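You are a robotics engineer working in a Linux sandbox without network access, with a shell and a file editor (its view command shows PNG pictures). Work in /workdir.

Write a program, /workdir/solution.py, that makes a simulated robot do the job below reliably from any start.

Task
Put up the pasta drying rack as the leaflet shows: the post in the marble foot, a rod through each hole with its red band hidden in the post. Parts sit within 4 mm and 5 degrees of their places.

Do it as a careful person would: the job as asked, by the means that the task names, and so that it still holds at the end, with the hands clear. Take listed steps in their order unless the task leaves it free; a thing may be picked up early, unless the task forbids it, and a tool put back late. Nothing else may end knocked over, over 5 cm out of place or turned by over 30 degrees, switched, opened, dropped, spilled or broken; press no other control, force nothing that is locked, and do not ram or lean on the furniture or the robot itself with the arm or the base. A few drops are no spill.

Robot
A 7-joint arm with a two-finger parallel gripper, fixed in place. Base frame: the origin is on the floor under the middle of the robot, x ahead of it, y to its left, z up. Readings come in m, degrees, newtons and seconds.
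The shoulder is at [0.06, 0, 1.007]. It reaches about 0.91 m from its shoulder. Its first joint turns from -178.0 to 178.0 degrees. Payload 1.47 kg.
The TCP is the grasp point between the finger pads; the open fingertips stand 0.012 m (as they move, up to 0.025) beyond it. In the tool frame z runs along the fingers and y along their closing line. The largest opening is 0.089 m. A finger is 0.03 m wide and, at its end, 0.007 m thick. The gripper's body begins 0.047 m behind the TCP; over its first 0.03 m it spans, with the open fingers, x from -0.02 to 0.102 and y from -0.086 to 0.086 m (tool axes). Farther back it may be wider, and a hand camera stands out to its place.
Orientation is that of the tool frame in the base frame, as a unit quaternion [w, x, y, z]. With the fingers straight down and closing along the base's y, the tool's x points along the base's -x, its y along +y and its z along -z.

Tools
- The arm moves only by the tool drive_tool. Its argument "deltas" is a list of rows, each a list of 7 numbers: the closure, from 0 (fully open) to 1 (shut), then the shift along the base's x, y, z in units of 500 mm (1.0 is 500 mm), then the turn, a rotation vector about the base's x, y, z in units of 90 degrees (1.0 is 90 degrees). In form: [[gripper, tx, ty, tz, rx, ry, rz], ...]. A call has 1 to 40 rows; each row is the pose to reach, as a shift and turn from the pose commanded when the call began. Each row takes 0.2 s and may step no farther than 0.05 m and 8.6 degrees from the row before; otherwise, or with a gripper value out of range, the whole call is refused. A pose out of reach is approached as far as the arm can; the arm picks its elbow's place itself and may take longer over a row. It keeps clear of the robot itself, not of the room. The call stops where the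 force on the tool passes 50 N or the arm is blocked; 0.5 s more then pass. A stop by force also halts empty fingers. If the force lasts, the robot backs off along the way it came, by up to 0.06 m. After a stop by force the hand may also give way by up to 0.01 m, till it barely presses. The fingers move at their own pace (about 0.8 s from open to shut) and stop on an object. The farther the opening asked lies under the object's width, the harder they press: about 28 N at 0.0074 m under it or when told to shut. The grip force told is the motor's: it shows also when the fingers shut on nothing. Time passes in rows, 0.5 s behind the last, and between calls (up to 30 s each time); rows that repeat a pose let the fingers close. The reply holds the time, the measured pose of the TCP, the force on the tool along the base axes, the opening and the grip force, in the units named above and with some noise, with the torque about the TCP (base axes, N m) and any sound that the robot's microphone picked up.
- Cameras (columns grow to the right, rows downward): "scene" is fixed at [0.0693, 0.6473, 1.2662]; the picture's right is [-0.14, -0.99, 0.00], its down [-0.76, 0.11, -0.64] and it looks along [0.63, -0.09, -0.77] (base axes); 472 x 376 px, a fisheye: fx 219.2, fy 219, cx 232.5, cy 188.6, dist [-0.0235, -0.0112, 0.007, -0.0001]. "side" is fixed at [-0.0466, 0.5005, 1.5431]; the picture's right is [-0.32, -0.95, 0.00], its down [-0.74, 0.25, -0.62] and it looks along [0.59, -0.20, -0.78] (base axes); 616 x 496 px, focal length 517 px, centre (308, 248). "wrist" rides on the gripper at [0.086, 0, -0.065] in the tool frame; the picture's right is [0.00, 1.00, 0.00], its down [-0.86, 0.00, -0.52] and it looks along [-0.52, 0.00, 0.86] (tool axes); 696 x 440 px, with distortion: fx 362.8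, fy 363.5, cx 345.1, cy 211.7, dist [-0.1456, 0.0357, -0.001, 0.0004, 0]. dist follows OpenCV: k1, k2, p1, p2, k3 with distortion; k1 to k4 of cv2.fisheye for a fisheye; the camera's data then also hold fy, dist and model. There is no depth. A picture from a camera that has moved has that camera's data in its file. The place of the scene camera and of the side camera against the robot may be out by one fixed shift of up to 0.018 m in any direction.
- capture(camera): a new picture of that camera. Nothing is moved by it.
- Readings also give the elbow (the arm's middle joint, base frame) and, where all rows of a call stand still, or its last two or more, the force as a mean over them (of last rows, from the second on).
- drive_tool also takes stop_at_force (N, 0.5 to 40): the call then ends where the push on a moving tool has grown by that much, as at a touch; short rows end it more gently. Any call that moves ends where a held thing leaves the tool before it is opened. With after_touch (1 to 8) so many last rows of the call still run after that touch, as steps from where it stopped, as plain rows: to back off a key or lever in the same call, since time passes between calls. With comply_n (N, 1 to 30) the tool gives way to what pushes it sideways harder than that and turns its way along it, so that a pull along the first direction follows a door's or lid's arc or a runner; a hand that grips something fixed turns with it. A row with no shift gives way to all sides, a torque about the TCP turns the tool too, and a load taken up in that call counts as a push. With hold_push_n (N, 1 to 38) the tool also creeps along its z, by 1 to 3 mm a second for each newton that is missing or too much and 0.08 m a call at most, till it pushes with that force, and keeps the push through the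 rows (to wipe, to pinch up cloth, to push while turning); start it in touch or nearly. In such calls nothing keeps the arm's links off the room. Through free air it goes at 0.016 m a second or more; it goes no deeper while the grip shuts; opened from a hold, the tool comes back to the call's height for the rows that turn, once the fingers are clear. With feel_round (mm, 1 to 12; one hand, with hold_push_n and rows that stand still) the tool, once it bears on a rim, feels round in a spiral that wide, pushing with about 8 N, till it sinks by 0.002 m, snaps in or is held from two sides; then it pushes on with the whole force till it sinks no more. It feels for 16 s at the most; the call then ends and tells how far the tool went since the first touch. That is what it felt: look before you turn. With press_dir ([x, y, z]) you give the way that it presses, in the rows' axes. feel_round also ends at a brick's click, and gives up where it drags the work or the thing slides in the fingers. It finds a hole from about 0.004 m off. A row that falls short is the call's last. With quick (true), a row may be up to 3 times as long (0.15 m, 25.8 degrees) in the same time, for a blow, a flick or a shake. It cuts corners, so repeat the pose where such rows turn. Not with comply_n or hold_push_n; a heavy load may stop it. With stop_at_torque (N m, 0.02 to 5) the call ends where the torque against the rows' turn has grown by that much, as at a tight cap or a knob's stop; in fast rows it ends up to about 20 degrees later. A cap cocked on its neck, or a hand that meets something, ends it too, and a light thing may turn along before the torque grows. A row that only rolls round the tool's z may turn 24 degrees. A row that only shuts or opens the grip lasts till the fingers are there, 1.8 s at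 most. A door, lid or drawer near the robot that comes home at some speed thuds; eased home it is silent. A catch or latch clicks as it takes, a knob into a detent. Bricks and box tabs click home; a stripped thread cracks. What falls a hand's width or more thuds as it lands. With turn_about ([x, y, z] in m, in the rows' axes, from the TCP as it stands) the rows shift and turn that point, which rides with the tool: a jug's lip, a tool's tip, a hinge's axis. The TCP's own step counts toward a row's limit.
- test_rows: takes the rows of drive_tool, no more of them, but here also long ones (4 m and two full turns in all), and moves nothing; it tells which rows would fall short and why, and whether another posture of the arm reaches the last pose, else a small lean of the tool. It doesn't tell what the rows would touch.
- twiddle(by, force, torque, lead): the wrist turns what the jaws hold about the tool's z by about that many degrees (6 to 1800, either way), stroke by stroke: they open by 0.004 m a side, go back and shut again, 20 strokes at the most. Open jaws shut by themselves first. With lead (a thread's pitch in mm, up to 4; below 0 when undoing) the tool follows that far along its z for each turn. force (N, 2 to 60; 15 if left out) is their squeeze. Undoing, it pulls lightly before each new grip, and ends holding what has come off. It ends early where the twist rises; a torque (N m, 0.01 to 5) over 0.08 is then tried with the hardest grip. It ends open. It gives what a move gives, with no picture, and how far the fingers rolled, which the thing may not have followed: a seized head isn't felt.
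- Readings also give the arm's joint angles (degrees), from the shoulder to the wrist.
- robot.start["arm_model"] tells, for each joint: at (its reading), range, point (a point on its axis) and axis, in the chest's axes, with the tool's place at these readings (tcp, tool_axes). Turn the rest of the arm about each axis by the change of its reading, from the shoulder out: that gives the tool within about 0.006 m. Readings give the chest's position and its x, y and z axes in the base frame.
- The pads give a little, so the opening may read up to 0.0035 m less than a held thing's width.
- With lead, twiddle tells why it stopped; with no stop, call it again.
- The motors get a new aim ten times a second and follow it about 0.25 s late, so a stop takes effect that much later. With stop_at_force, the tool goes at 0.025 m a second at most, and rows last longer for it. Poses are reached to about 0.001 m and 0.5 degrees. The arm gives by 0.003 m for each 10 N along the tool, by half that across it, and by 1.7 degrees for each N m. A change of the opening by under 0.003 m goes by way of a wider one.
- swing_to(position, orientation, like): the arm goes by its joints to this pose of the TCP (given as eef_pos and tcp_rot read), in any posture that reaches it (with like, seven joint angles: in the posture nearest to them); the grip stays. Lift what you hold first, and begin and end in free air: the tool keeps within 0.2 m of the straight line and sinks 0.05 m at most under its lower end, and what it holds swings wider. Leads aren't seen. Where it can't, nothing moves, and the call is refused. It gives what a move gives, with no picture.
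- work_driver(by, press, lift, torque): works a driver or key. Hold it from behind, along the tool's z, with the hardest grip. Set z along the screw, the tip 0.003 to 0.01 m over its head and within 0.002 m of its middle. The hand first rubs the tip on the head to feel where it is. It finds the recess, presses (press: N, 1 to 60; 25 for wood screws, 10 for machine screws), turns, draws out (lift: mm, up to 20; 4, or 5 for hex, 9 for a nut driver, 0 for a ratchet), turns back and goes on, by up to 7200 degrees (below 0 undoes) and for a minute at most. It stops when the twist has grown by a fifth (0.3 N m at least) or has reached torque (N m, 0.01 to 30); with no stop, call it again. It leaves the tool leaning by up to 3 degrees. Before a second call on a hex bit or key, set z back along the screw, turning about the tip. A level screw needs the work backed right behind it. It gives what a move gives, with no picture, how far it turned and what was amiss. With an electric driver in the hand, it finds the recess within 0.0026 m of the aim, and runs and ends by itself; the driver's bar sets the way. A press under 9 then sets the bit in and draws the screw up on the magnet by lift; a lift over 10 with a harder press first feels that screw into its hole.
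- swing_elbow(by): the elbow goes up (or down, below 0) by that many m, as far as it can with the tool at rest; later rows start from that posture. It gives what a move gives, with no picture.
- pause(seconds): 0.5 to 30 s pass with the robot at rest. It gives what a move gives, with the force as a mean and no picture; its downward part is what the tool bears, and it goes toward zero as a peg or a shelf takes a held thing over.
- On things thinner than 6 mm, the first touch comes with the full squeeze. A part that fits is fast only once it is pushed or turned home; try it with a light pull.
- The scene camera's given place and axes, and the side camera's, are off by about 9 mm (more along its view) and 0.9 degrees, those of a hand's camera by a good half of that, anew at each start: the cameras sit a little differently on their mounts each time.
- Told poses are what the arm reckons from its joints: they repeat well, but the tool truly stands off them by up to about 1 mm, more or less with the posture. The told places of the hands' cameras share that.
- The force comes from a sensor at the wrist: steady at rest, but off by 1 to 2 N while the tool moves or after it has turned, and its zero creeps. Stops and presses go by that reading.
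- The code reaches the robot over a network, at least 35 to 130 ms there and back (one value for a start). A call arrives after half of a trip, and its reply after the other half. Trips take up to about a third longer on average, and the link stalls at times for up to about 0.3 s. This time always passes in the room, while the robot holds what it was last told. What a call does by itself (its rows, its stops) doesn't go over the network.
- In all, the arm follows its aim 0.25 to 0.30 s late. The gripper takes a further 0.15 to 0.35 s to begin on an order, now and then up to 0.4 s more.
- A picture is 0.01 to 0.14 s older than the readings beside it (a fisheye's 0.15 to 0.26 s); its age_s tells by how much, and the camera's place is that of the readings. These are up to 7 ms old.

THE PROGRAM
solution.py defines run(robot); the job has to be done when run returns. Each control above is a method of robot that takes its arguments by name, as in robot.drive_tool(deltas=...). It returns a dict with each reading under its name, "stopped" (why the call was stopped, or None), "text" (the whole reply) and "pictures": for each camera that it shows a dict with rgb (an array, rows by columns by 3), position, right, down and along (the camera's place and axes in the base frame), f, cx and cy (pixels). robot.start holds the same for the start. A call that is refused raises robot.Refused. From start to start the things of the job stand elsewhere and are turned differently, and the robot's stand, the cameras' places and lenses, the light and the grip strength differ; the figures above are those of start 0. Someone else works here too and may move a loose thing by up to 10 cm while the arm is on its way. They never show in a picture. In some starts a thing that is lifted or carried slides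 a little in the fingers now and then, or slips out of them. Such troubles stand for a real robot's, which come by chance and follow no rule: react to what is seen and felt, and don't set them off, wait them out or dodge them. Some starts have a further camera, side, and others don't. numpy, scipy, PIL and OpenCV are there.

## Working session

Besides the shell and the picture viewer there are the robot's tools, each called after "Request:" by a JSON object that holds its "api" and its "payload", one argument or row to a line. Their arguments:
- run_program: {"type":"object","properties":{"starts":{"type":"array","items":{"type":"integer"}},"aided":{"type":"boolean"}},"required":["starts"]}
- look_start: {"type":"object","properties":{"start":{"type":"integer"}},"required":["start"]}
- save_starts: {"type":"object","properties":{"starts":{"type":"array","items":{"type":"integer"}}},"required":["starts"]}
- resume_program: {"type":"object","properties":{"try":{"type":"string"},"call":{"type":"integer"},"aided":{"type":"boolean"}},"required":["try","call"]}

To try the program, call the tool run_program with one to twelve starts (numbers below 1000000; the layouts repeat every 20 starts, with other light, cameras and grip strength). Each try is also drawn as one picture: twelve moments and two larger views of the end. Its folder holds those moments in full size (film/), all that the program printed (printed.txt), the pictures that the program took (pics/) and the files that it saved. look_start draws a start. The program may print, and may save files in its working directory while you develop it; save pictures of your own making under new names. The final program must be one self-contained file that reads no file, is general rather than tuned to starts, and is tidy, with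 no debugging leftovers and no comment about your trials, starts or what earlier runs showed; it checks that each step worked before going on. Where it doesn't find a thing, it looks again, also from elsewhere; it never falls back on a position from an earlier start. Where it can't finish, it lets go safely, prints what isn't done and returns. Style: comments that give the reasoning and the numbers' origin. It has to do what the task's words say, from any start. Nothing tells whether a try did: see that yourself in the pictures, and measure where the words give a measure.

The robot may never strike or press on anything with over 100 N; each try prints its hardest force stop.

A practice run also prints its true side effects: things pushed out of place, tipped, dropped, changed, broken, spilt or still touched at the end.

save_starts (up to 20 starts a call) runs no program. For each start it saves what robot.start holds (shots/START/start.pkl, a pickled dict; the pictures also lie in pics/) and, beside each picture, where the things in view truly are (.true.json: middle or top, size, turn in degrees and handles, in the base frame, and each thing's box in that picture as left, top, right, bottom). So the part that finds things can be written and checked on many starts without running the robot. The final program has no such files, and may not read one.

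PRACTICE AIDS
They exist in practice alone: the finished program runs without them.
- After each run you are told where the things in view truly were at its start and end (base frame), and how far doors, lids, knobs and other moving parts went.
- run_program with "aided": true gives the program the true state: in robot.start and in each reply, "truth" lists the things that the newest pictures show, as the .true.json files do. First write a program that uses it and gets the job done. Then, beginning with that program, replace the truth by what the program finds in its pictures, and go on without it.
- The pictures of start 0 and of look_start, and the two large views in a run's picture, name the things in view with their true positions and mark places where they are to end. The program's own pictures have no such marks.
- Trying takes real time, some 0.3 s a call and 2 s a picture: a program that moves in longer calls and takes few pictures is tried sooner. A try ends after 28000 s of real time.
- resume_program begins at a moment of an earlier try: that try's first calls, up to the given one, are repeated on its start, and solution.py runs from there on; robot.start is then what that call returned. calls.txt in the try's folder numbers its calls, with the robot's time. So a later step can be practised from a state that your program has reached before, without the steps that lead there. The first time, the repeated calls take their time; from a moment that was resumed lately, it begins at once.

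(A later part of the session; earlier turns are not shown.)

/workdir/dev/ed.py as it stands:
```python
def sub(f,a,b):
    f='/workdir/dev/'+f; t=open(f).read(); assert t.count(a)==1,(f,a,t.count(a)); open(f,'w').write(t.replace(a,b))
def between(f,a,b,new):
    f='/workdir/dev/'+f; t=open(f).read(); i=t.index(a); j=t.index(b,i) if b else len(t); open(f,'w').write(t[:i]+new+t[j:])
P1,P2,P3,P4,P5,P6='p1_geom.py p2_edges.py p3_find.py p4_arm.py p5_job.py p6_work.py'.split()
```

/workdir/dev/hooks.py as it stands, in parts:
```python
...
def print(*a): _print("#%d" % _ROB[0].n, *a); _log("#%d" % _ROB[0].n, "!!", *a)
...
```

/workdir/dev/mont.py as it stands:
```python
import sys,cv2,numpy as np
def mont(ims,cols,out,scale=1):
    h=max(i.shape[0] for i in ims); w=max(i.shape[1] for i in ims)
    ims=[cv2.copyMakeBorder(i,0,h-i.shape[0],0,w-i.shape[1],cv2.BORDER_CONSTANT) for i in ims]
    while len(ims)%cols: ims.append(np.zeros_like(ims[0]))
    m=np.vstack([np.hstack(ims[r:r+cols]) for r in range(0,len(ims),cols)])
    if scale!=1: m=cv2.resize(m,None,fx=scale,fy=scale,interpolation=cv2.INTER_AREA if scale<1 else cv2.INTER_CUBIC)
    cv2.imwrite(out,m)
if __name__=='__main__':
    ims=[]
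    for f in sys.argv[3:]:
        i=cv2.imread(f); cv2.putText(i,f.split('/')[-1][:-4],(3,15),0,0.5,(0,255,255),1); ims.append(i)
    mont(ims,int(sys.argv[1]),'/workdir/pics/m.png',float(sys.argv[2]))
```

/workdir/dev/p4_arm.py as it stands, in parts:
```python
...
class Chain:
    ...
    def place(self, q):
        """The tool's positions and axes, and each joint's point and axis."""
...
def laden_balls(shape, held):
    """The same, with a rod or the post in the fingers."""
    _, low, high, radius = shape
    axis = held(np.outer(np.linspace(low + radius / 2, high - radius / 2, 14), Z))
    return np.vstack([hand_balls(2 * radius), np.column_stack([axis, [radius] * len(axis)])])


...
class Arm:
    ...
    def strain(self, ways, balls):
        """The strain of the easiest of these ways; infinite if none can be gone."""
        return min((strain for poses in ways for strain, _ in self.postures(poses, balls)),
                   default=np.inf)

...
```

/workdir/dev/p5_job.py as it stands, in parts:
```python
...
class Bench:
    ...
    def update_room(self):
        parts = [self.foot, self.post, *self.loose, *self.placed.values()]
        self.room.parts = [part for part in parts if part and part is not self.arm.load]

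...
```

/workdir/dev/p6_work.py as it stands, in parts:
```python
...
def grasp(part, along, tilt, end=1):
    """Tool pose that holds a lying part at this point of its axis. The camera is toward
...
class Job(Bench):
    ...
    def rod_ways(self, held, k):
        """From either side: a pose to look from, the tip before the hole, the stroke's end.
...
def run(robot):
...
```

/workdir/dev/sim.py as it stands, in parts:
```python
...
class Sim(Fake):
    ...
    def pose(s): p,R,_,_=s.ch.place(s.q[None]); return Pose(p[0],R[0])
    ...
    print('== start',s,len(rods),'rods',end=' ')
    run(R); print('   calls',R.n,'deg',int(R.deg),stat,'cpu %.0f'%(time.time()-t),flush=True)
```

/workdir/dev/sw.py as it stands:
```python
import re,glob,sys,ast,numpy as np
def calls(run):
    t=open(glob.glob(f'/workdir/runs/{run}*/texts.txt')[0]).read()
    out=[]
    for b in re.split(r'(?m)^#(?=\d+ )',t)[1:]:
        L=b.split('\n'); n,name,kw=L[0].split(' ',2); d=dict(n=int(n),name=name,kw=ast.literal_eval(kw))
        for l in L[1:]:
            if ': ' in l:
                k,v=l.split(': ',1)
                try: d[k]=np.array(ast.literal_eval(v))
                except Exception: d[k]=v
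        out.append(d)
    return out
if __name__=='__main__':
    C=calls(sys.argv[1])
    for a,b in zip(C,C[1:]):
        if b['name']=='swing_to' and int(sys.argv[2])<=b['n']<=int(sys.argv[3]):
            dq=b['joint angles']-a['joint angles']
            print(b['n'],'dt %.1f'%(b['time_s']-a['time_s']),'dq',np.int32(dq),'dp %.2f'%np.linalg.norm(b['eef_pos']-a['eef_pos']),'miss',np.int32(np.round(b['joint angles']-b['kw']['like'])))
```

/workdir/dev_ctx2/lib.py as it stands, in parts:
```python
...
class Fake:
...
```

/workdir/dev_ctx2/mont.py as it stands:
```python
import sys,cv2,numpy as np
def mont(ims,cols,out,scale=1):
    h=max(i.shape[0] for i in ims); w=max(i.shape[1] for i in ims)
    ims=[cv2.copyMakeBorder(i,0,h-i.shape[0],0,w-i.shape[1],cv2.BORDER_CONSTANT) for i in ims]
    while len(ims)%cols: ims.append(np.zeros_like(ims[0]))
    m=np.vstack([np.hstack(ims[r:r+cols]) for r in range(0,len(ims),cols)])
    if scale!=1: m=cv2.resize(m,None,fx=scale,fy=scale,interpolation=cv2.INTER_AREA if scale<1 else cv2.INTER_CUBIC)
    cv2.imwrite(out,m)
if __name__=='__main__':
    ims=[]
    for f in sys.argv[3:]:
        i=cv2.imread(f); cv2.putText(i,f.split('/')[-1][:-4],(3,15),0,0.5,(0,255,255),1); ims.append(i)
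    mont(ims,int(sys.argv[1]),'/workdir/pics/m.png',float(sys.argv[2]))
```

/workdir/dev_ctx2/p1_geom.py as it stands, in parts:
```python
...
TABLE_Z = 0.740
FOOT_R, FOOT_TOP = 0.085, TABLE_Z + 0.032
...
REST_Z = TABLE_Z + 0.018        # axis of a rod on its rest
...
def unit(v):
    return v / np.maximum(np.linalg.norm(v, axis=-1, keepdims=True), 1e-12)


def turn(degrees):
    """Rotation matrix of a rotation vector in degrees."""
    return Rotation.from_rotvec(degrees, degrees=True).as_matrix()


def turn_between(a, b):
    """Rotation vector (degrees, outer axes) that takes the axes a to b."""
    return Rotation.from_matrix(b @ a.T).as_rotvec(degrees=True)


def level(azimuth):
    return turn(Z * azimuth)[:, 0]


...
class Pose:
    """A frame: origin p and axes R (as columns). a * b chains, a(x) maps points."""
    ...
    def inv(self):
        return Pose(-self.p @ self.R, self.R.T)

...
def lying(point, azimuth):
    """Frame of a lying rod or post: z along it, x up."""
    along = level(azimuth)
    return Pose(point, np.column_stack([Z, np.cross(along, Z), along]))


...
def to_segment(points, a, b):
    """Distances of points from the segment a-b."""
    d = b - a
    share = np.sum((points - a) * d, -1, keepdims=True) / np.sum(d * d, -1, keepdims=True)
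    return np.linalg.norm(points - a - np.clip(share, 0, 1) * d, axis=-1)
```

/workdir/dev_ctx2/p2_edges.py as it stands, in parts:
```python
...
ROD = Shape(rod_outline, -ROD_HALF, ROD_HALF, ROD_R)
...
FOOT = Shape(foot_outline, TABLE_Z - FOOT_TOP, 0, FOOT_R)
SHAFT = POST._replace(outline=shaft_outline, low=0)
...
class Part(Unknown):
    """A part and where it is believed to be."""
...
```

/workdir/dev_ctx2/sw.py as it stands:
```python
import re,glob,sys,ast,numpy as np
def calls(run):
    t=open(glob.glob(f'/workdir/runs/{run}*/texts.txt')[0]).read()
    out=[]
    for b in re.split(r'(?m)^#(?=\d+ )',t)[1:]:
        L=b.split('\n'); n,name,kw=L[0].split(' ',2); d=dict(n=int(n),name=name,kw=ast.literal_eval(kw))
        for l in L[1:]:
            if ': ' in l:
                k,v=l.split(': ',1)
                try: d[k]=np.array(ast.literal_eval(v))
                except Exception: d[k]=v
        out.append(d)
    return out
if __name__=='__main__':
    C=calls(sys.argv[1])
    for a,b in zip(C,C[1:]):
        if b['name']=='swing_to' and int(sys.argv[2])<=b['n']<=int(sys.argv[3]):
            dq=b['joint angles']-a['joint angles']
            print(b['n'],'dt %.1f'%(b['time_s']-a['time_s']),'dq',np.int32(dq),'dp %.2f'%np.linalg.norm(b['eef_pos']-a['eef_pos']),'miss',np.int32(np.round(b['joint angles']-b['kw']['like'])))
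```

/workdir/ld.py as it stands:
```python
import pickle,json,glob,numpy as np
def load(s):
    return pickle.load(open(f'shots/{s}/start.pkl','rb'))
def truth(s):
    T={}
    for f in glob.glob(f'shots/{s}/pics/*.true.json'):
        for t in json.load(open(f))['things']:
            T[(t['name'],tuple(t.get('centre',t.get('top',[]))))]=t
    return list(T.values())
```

```bash
cd /workdir && cat > dev/t13.py <<'E'
from lib import *
from ld import load
arm=Job(Fake(load(3))).arm
def feat(arm,a,b):
    q=np.linspace(a,b,41); p,R,_,_=arm.chain.place(q); g=R[:,2]
    ang=lambda u,v: np.degrees(np.arccos(np.clip(u@v,-1,1)))
    arc=unit(np.linspace(g[0],g[-1],50))
    return np.array([ang(g[0],g[-1]), ang(g,arc.T).min(1).max(), ang(g[0],-Z), ang(g[-1],-Z)]).round(0),p[-1].round(2)
L=pickle.load(open(sorted(glob.glob('runs/*/L.pkl'))[-1],'rb'))
for a,q,r in L:
    if r is None: print('R ',np.int32(a),np.int32(q),*feat(arm,a,q))
ok=[l for l in L if l[2] is not None]
for a,q,r in sorted(ok,key=lambda l:abs(l[1][5]))[:6]+sorted(ok,key=lambda l:-np.abs(l[1]-l[2]).max())[:5]: print('ok',np.int32(a),np.int32(q),np.int32(r-q),*feat(arm,a,q))
E
python3 dev/t13.py
```

```text
R  [-52 -17  53 104 -83 -35  18] [-56 -65  47 138 -83 -46  43] [13.  0. 82. 69.] [0.47 0.24 1.13]
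R  [-55 -13  43 104 -88 -36  -9] [ -51   -2   53   72 -120  -10   27] [ 22.   1.  82. 102.] [0.64 0.14 1.49]
R  [ -59  -19   31  125 -101  -59    1] [ -48    6   45  106 -137  -16   -6] [44.  5. 62. 59.] [0.65 0.05 1.08]
R  [ -59  -19   31  125 -101  -59    1] [-51 -42  46 131 -96  -3 -22] [65.  4. 62. 80.] [0.57 0.08 1.18]
R  [ -59  -19   31  125 -101  -59    1] [-62 -10  58 125 -71 -12   0] [ 5.  3. 62. 63.] [0.64 0.09 1.1 ]
R  [ -59  -19   31  125 -101  -59    1] [-66 -20  53 104 -74  -5   6] [26.  7. 62. 88.] [0.66 0.04 1.35]
R  [ -49  -46   52  122 -144  -33    0] [ -63  -61   48  106 -119  -26  -37] [40.  3. 57. 89.] [0.53 0.23 1.29]
R  [ -49  -46   52  122 -144  -33    0] [-60 -22  67 130 -97  -3  22] [68.  9. 57. 59.] [0.59 0.15 1.02]
R  [-39 -27  52 101 -85  -7 -32] [ -37  -16   69  122 -128  -35    1] [57.  2. 93. 39.] [0.36 0.37 0.99]
R  [-39 -27  52 101 -85  -7 -32] [ -63  -28   43  107 -114  -31  -25] [26.  2. 93. 72.] [0.58 0.07 1.25]
R  [-39 -27  52 101 -85  -7 -32] [ -56   -9   53  115 -139  -34  -18] [50.  4. 93. 43.] [0.54 0.11 1.04]
R  [-39 -27  52 101 -85  -7 -32] [ -71  -29   44   97 -118  -43    1] [23.  1. 93. 71.] [0.57 0.06 1.3 ]
R  [-39 -27  52 101 -85  -7 -32] [ -50  -49   55  146 -116  -39  -28] [62.  5. 93. 37.] [0.4  0.15 0.94]
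R  [-39 -27  52 101 -85  -7 -32] [ -52  -46   55  114 -129  -47  -11] [53.  5. 93. 48.] [0.45 0.26 1.1 ]
R  [-39 -27  52 101 -85  -7 -32] [ -68  -25   49  126 -101  -39   10] [59.  1. 93. 56.] [0.56 0.07 1.1 ]
R  [-39 -27  52 101 -85  -7 -32] [-46 -31  51  90 -99 -37 -16] [ 9.  1. 93. 86.] [0.45 0.4  1.39]
R  [ -66  -44   56  141 -113  -28   -4] [-59 -40  41 100 -71  -7 -25] [ 64.   2.  47. 108.] [0.55 0.15 1.5 ]
R  [-52 -38  48  78 -98 -16   5] [-40   6  40 120 -78  -3  -3] [ 79.  10. 112.  56.] [0.67 0.09 1.04]
R  [ -72  -21   54  138 -134  -47  -26] [-71 -21  66 123 -81 -11 -14] [46. 10. 21. 65.] [0.64 0.1  1.11]
R  [ -38  -45   40  136 -119    2  -29] [-57 -46  31  95 -73   5  -9] [ 76.   5.  85. 124.] [0.46 0.09 1.62]
R  [ -38  -45   40  136 -119    2  -29] [-54  -8  68 127 -84 -26 -25] [74.  9. 85. 58.] [0.52 0.31 1.05]
R  [ -38  -45   40  136 -119    2  -29] [-56 -20  49 116 -73 -21  -9] [82.  5. 85. 79.] [0.63 0.15 1.26]
R  [ -53  -27   45  150 -105  -41    8] [-63 -22  61 127 -56 -13  33] [43.  9. 37. 69.] [0.64 0.13 1.14]
R  [ -74  -29   78  121 -119  -35  -32] [-57  -9  60 132 -74  -8  -5] [58. 15. 39. 54.] [0.6  0.14 1.02]
R  [ -45  -26   46  100 -127  -18   28] [-28   3  30 100 -94   3   3] [29.  6. 83. 77.] [0.72 0.08 1.23]
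R  [ -45  -26   46  100 -127  -18   28] [-43 -16  48 108 -76  20   8] [34.  8. 83. 83.] [0.66 0.09 1.3 ]
R  [ -45  -26   46  100 -127  -18   28] [-69 -17  78 102 -90 -24 -10] [ 9.  2. 83. 75.] [0.59 0.33 1.23]
ok [ -72  -21   54  138 -134  -47  -26] [ -39  -46   40  136 -120    2  -27] [ 0  0  0  0  0  0 -1] [70.  7. 21. 85.] [0.53 0.09 1.18]
ok [-51 -14  37 125 -50 -32   6] [-63 -10  68 113 -27   2 -17] [ 0  0  0  0 -1  0  1] [18.  2. 85. 69.] [0.69 0.12 1.23]
ok [ -53  -44   66  124 -137  -51  -29] [ -51   -9   50  115 -129   -6    1] [ 4  0 -4  0  2  0 -3] [60.  9. 28. 66.] [0.63 0.08 1.11]
ok [-63 -10  67 113 -28   2 -16] [-38 -27  52 102 -82  -7 -36] [ 0  0  0  0 -3  0  3] [87.  5. 69. 93.] [0.53 0.35 1.38]
ok [ -45  -26   46  100 -127  -18   28] [ -71  -30   75  115 -139   -9  -15] [ 0  0  0  0 -1  0  1] [66.  3. 83. 66.] [0.61 0.14 1.07]
ok [ -65  -34   56  137 -139  -48  -24] [-73 -47  49 109 -99 -10  -1] [ 25  15  -6   4   0  20 -15] [81. 11. 20. 95.] [0.6  0.07 1.34]
ok [ -65  -34   56  137 -139  -48  -24] [-73 -47  49 109 -99 -10  -1] [ 25  15  -6   4   0  20 -15] [81. 11. 20. 95.] [0.6  0.07 1.34]
ok [-48  -8  51 114 -71 -33 -30] [-53  -2  56  74 -87 -22  20] [ 11   0 -10   0  -2   0   1] [ 35.   1.  81. 105.] [0.59 0.21 1.53]
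ok [ -47  -36   66  115 -132  -60    0] [ -50  -37   50   76 -107  -14   11] [-1 -1 -1  1  9 -2 -6] [ 86.   6.  26. 112.] [0.44 0.38 1.54]
ok [ -75  -21   58  127 -105  -27  -28] [-49 -22  31 125 -55 -42  -6] [-6 -1  4  0  0 -2  2] [76.  2. 52. 93.] [0.58 0.08 1.33]
ok [-58  -2  45  99 -85 -52  -3] [ -65   -1   75  130 -127  -62  -31] [ 6  0 -6  0  0  0  0] [46.  6. 88. 42.] [0.32 0.25 0.99]
```

```bash
cd /workdir
python3 - <<'E'
import sys; sys.path.insert(0,'dev')
from ed import *
sub('sim.py',"""    run(R); print(""","""    run(R)
    for r in R.job.loose: print('left',foot.pose.inv()(r.pose.p).round(3))
    print(""")
E
for s in 0 13; do (OMP_NUM_THREADS=1 python3 dev/sim.py -v $s > /tmp/s$s.txt 2>&1 &); done; sleep 50; for s in 0 13; do grep -E "costs|, 20, |left|Setb" /tmp/s$s.txt | sed 's/np.float64//g' | cut -c1-100 | uniq | head -24; done
```

```text
costs [(0.3020308918242428), (1.314633807655606)]
travel (-0.05, 20, 1) 0.74 [  64   17   -5  124  -20   21 -134] 2
costs [(0.13418237666566382), (1.1202906805117974)]
travel (-0.05, 20, 1) 0.22 [  72   20   -9  119  -18   23 -132] 1
costs [(0.45808051698475205), (1.4658076393867945)]
travel (-0.05, 20, 1) 0.56 [ 18  33   3  99  13  29 143] 1
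costs [(0.5403408010691486), (1.6115779209935472)]
travel (-0.05, 20, 1) 1.0 [  68   24   -1  112  -23   28 -124] 2
costs [(0.3847052699128315), (1.3118618212689195)]
travel (-0.05, 20, 1) 0.47 [ 14  37   2  92  14  33 139] 1
costs [(0.10082857402628928), (1.0951394086164505)]
travel (-0.05, 20, 1) 0.48 [  72   29   -1  105  -23   32 -122] 2
costs [(0.37550138581700143), (1.3849609221502632)]
travel (-0.05, 20, 1) 0.81 [ 13  41   0  85  17  37 134] 2
costs [(inf), (inf)]
Setback: no rod lies where the hand can take it.
costs [(inf), (inf)]
Setback: no rod lies where the hand can take it.
costs [(inf), (inf)]
Setback: no rod lies where the hand can take it.
costs [(inf), (inf)]
Setback: no rod lies where the hand can take it.
left [ 0.038 -0.158 -0.014]
costs [(0.27863351148168236), (1.1028023923390329)]
travel (-0.05, 20, 1) 0.39 [ 22  11   8 134  13  15 151] 1
costs [(0.14153482943204515), (1.1281156715088485)]
travel (-0.05, 20, 1) 0.26 [ 102    6  -34  141  -22   17 -128] 1
costs [(0.09621068429553783), (1.094988193933213)]
travel (-0.05, 20, 1) 0.23 [  97    9  -24  135  -22   20 -123] 1
costs [(0.5269651496794293), (1.489910008194021)]
travel (-0.05, 20, 1) 0.63 [  8  16  12 126  15  19 139] 2
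costs [(0.4471353485611508), (1.418071983749242)]
travel (-0.05, 20, -1) 0.64 [63 54  3 55  6 87 26] 2
costs [(0.11091834326478014), (1.0952521423743566)]
travel (-0.05, 20, 1) 0.24 [  8  19   8 120  18  23 133] 1
costs [(0.06898062752881598), (1.0784004871752102)]
travel (-0.05, 20, 1) 0.41 [  87   18   -5  121  -26   28 -113] 2
costs [(0.4820326443188766), (1.217455842707496)]
Setback: no rod lies where the hand can take it.
costs [(0.2989048139156514), (1.115244917371447)]
Setback: no rod lies where the hand can take it.
costs [(0.5829418331734039), (1.31680072174428)]
Setback: no rod lies where the hand can take it.
costs [(0.29803643482666464), (1.1143682720974644)]
Setback: no rod lies where the hand can take it.
left [ 0.04  -0.165 -0.014]
```

```bash
cd /workdir && cat > dev/t15.py <<'E'
from lib import *
from ld import *
for s in map(int,sys.argv[1:]):
    st=load(s); T=truth(s); N=lambda n:[t for t in T if t['name']==n]
    pt=N('rack post')[0]; h=pt['yaw']+90
    c=np.array(pt['centre'])+turn(Z*h)@[0.053,0.355,0]
    job=Job(Fake(st)); arm=job.arm; job.room.floor=TABLE_Z
    job.foot=Part(FOOT,Pose([*c[:2],FOOT_TOP],turn(Z*h))); job.post=Part(SHAFT,job.foot.pose); job.update_room()
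    job.room.leaflet=Pose(np.r_[c[:2],TABLE_Z]+0.15*level(h),turn(Z*h))
    print('start',s,c.round(3),[t['centre'] for t in N('marble foot')],[t['centre'] for t in N('leaflet')])
    for k in (0,1,6,7):
        out=[]
        for grip in ((-0.105,20),(-0.05,20),(0.03,20),(0.03,5)):
            rod = Part(ROD, lying(REST_Z * Z, 0)); held = grasp(rod, *grip).inv() * rod.pose
            W=job.rod_ways(held,k); B=laden_balls(ROD,held)
            out.append('%4.1f %4.1f'%(arm.strain(W.values(),B),arm.strain([w[1:] for w in W.values()],B)))
        print(k,' | '.join(out))
E
python3 dev/t15.py 0 18 6 14
```

```text
start 0 [0.534 0.406 0.758] [] []
0  0.5  0.5 |  0.1  0.1 |  0.1  0.1 |  0.1  0.1
1  0.1  0.1 |  0.1  0.1 |  0.1  0.1 |  0.0  0.1
6  0.5  0.3 |  0.4  0.3 |  0.4  0.4 |  0.4  0.4
7  inf  0.3 |  inf  0.3 |  inf  0.3 |  inf  0.3
start 18 [0.569 0.37  0.758] [[0.569, 0.371, 0.756]] [[0.789, 0.51, 0.873]]
0  0.1  0.1 |  0.1  0.1 |  0.1  0.1 |  0.1  0.1
1  0.1  0.1 |  0.1  0.1 |  0.1  0.1 |  0.0  0.1
6  inf  0.4 |  0.9  0.4 |  0.4  0.4 |  0.8  0.4
7  inf  0.5 |  inf  0.4 |  inf  0.4 |  inf  0.4
start 6 [0.463 0.477 0.758] [[0.463, 0.477, 0.756]] []
0  inf  0.6 |  inf  0.3 |  0.1  0.2 |  0.1  0.1
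1  0.1  0.1 |  0.1  0.1 |  0.1  0.1 |  0.1  0.1
6  0.4  0.4 |  0.4  0.4 |  0.4  0.4 |  0.4  0.4
7  inf  0.4 |  inf  0.4 |  3.8  0.4 |  inf  0.4
start 14 [0.534 0.335 0.758] [[0.534, 0.336, 0.756]] []
0  0.1  0.1 |  0.1  0.1 |  0.1  0.1 |  0.1  0.1
1  0.1  0.1 |  0.1  0.1 |  0.1  0.1 |  0.0  0.0
6  0.6  0.4 |  0.4  0.4 |  0.4  0.4 |  0.4  0.4
7  inf  0.3 |  inf  0.4 |  2.3  0.4 |  0.1  0.1
```

```bash
cd /workdir && cat > dev/t13.py <<'E'
from lib import *
from ld import load
arm=Job(Fake(load(3))).arm
rod = Part(ROD, lying(REST_Z * Z, 0)); held = grasp(rod, -0.05,20).inv() * rod.pose
def feat(arm,a,b):
    q=np.linspace(a,b,41); p,R,points,axes=arm.chain.place(q)
    J = np.concatenate([np.cross(axes, p[:, None] - points), 0.3 * axes], 2)
    sv=np.linalg.svd(J)[1][:,-1]
    ang=lambda u,v: np.degrees(np.arccos(np.clip(np.sum(u*v,-1),-1,1)))
    g=R[:,2]; t=ang(g,held.R[:,0]); d=ang(g,g[0]); z=ang(g,-Z)
    return [sv.min()*1000,sv[-1]*1000,t[0],t[-1],t.max()-max(t[0],t[-1]),d[-1],d.max()-d[-1],z.max()-max(z[0],z[-1]),1000*to_segment(p,p[0],p[-1]).max(),1000*(min(p[0,2],p[-1,2])-p[:,2].min()),1000*(p[-1,2]-p[0,2]),np.linalg.norm(turn_between(R[0],R[-1])),np.abs(b-a).max(),*b,*(b-a)]
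L=pickle.load(open(sorted(glob.glob('runs/*/L.pkl'))[-1],'rb'))
Fm=np.array([feat(arm,a,q) for a,q,r in L]); y=np.array([r is None for _,_,r in L])
names='svmin svend t0 t1 tover d dover zover stray sink dz rot maxq q1 q2 q3 q4 q5 q6 q7 d1 d2 d3 d4 d5 d6 d7'.split()
for n,c in zip(names,Fm.T):
    auc=(c[y][:,None]>c[~y][None]).mean()+0.5*(c[y][:,None]==c[~y][None]).mean()
    print('%-7s auc %.2f'%(n,auc),np.percentile(c[y],[0,50,100]).round(0),np.percentile(c[~y],[0,50,100]).round(0))
print(''.join('R' if v else '.' for v in y))
E
python3 dev/t13.py
```

```text
svmin   auc 0.15 [ 1.  8. 61.] [ 2. 39. 91.]
svend   auc 0.30 [ 8. 33. 89.] [ 12.  56. 100.]
t0      auc 0.57 [16. 74. 97.] [  0.  54. 122.]
t1      auc 0.57 [ 18.  63. 116.] [ 13.  59. 122.]
tover   auc 0.56 [0. 0. 4.] [0. 0. 1.]
d       auc 0.32 [ 5. 46. 82.] [11. 65. 94.]
dover   auc 0.50 [0. 0. 0.] [0. 0. 0.]
zover   auc 0.60 [0. 0. 8.] [0. 0. 1.]
stray   auc 0.46 [ 12.  29. 130.] [ 6. 36. 93.]
sink    auc 0.53 [ 0.  0. 19.] [ 0.  0. 25.]
dz      auc 0.46 [-496.  -77.  522.] [-519.  -33.  545.]
rot     auc 0.31 [20. 53. 90.] [11. 71. 99.]
maxq    auc 0.47 [29. 45. 56.] [14. 46. 59.]
q1      auc 0.52 [-72. -57. -28.] [-88. -56. -34.]
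q2      auc 0.52 [-66. -21.   6.] [-48. -23.  -1.]
q3      auc 0.50 [30. 51. 78.] [31. 51. 78.]
q4      auc 0.47 [ 73. 116. 146.] [ 75. 117. 151.]
q5      auc 0.65 [-139.  -95.  -57.] [-151. -109.  -27.]
q6      auc 0.72 [-48. -16.  20.] [-72. -36.   2.]
q7      auc 0.52 [-38.  -6.  43.] [-37.  -4.  29.]
d1      auc 0.42 [-32.  -7.  17.] [-28.  -5.  35.]
d2      auc 0.61 [-48.   4.  45.] [-29.   0.  35.]
d3      auc 0.55 [-18.   3.  32.] [-35.   4.  33.]
d4      auc 0.49 [-41.  -0.  45.] [-55.  -2.  46.]
d5      auc 0.56 [-54.  25.  53.] [-53.   7.  59.]
d6      auc 0.54 [-40.   7.  56.] [-55.  -3.  50.]
d7      auc 0.57 [-40.  11.  44.] [-44.   1.  51.]
...R...R.......RRRR.RR.............RRRRRRRR.R...R..R.RRR.R.R..RRR.....
```

```bash
cd /workdir && cat > dev/t13.py <<'E'
from lib import *
from sw import calls
from ld import load
arm=Job(Fake(load(3))).arm
def sv(q):
    p,R,points,axes=arm.chain.place(np.atleast_2d(q).astype(float))
    return 1000*np.linalg.svd(np.concatenate([np.cross(axes, p[:, None] - points), 0.3 * axes], 2))[1][:,-1]
A=[]
for r in glob.glob('runs/00[79]_*'):
    C=calls(r[5:])
    for a,b in zip(C,C[1:]):
        if b['name']=='swing_to': A.append((sv(np.linspace(a['joint angles'],b['kw']['like'],40)).min(),sv(b['kw']['like'])[0]))
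print(np.percentile(A,[0,1,5,10,25,50],axis=0).T)
for q in ([64,17,-5,124,-20,21,-134],[-63,-6,41,163,74,15,76],[-66,-27,39,165,59,34,92],[-78,-27,49,157,43,30,86],[-77,-16,65,147,-138,-24,-39],[22,11,8,134,13,15,151],[63,54,3,55,6,87,26],[2,32,107,79,-28,115,-151],[0,0,0,100,0,70,100],[0,0,90,100,0,70,100],[0,0,0,140,90,0,100],[0,0,0,140,0,0,100]): print(q,sv(q))
print(sv(np.linspace([76,-7,0,127,-21,65,-70],[2,32,107,79,-28,115,-151],40)).min())
E
python3 dev/t13.py
```

```text
[[  0.8523   6.3866  44.4298  51.8084  71.9767  92.0644]
 [ 20.9238  30.7396  51.1279  59.9944  84.1354 107.4517]]
[64, 17, -5, 124, -20, 21, -134] [78.5653]
[-63, -6, 41, 163, 74, 15, 76] [47.4384]
[-66, -27, 39, 165, 59, 34, 92] [92.8922]
[-78, -27, 49, 157, 43, 30, 86] [95.3402]
[-77, -16, 65, 147, -138, -24, -39] [39.7845]
[22, 11, 8, 134, 13, 15, 151] [60.7159]
[63, 54, 3, 55, 6, 87, 26] [52.5909]
[2, 32, 107, 79, -28, 115, -151] [66.6738]
[0, 0, 0, 100, 0, 70, 100] [109.8685]
[0, 0, 90, 100, 0, 70, 100] [0.033]
[0, 0, 0, 140, 90, 0, 100] [20.8367]
[0, 0, 0, 140, 0, 0, 100] [18.6241]
60.196587159173
```

```bash
cd /workdir && python3 dev/fits.py 009_start3 2 0.8 38 72 191 233
```

```text
(no output)
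```

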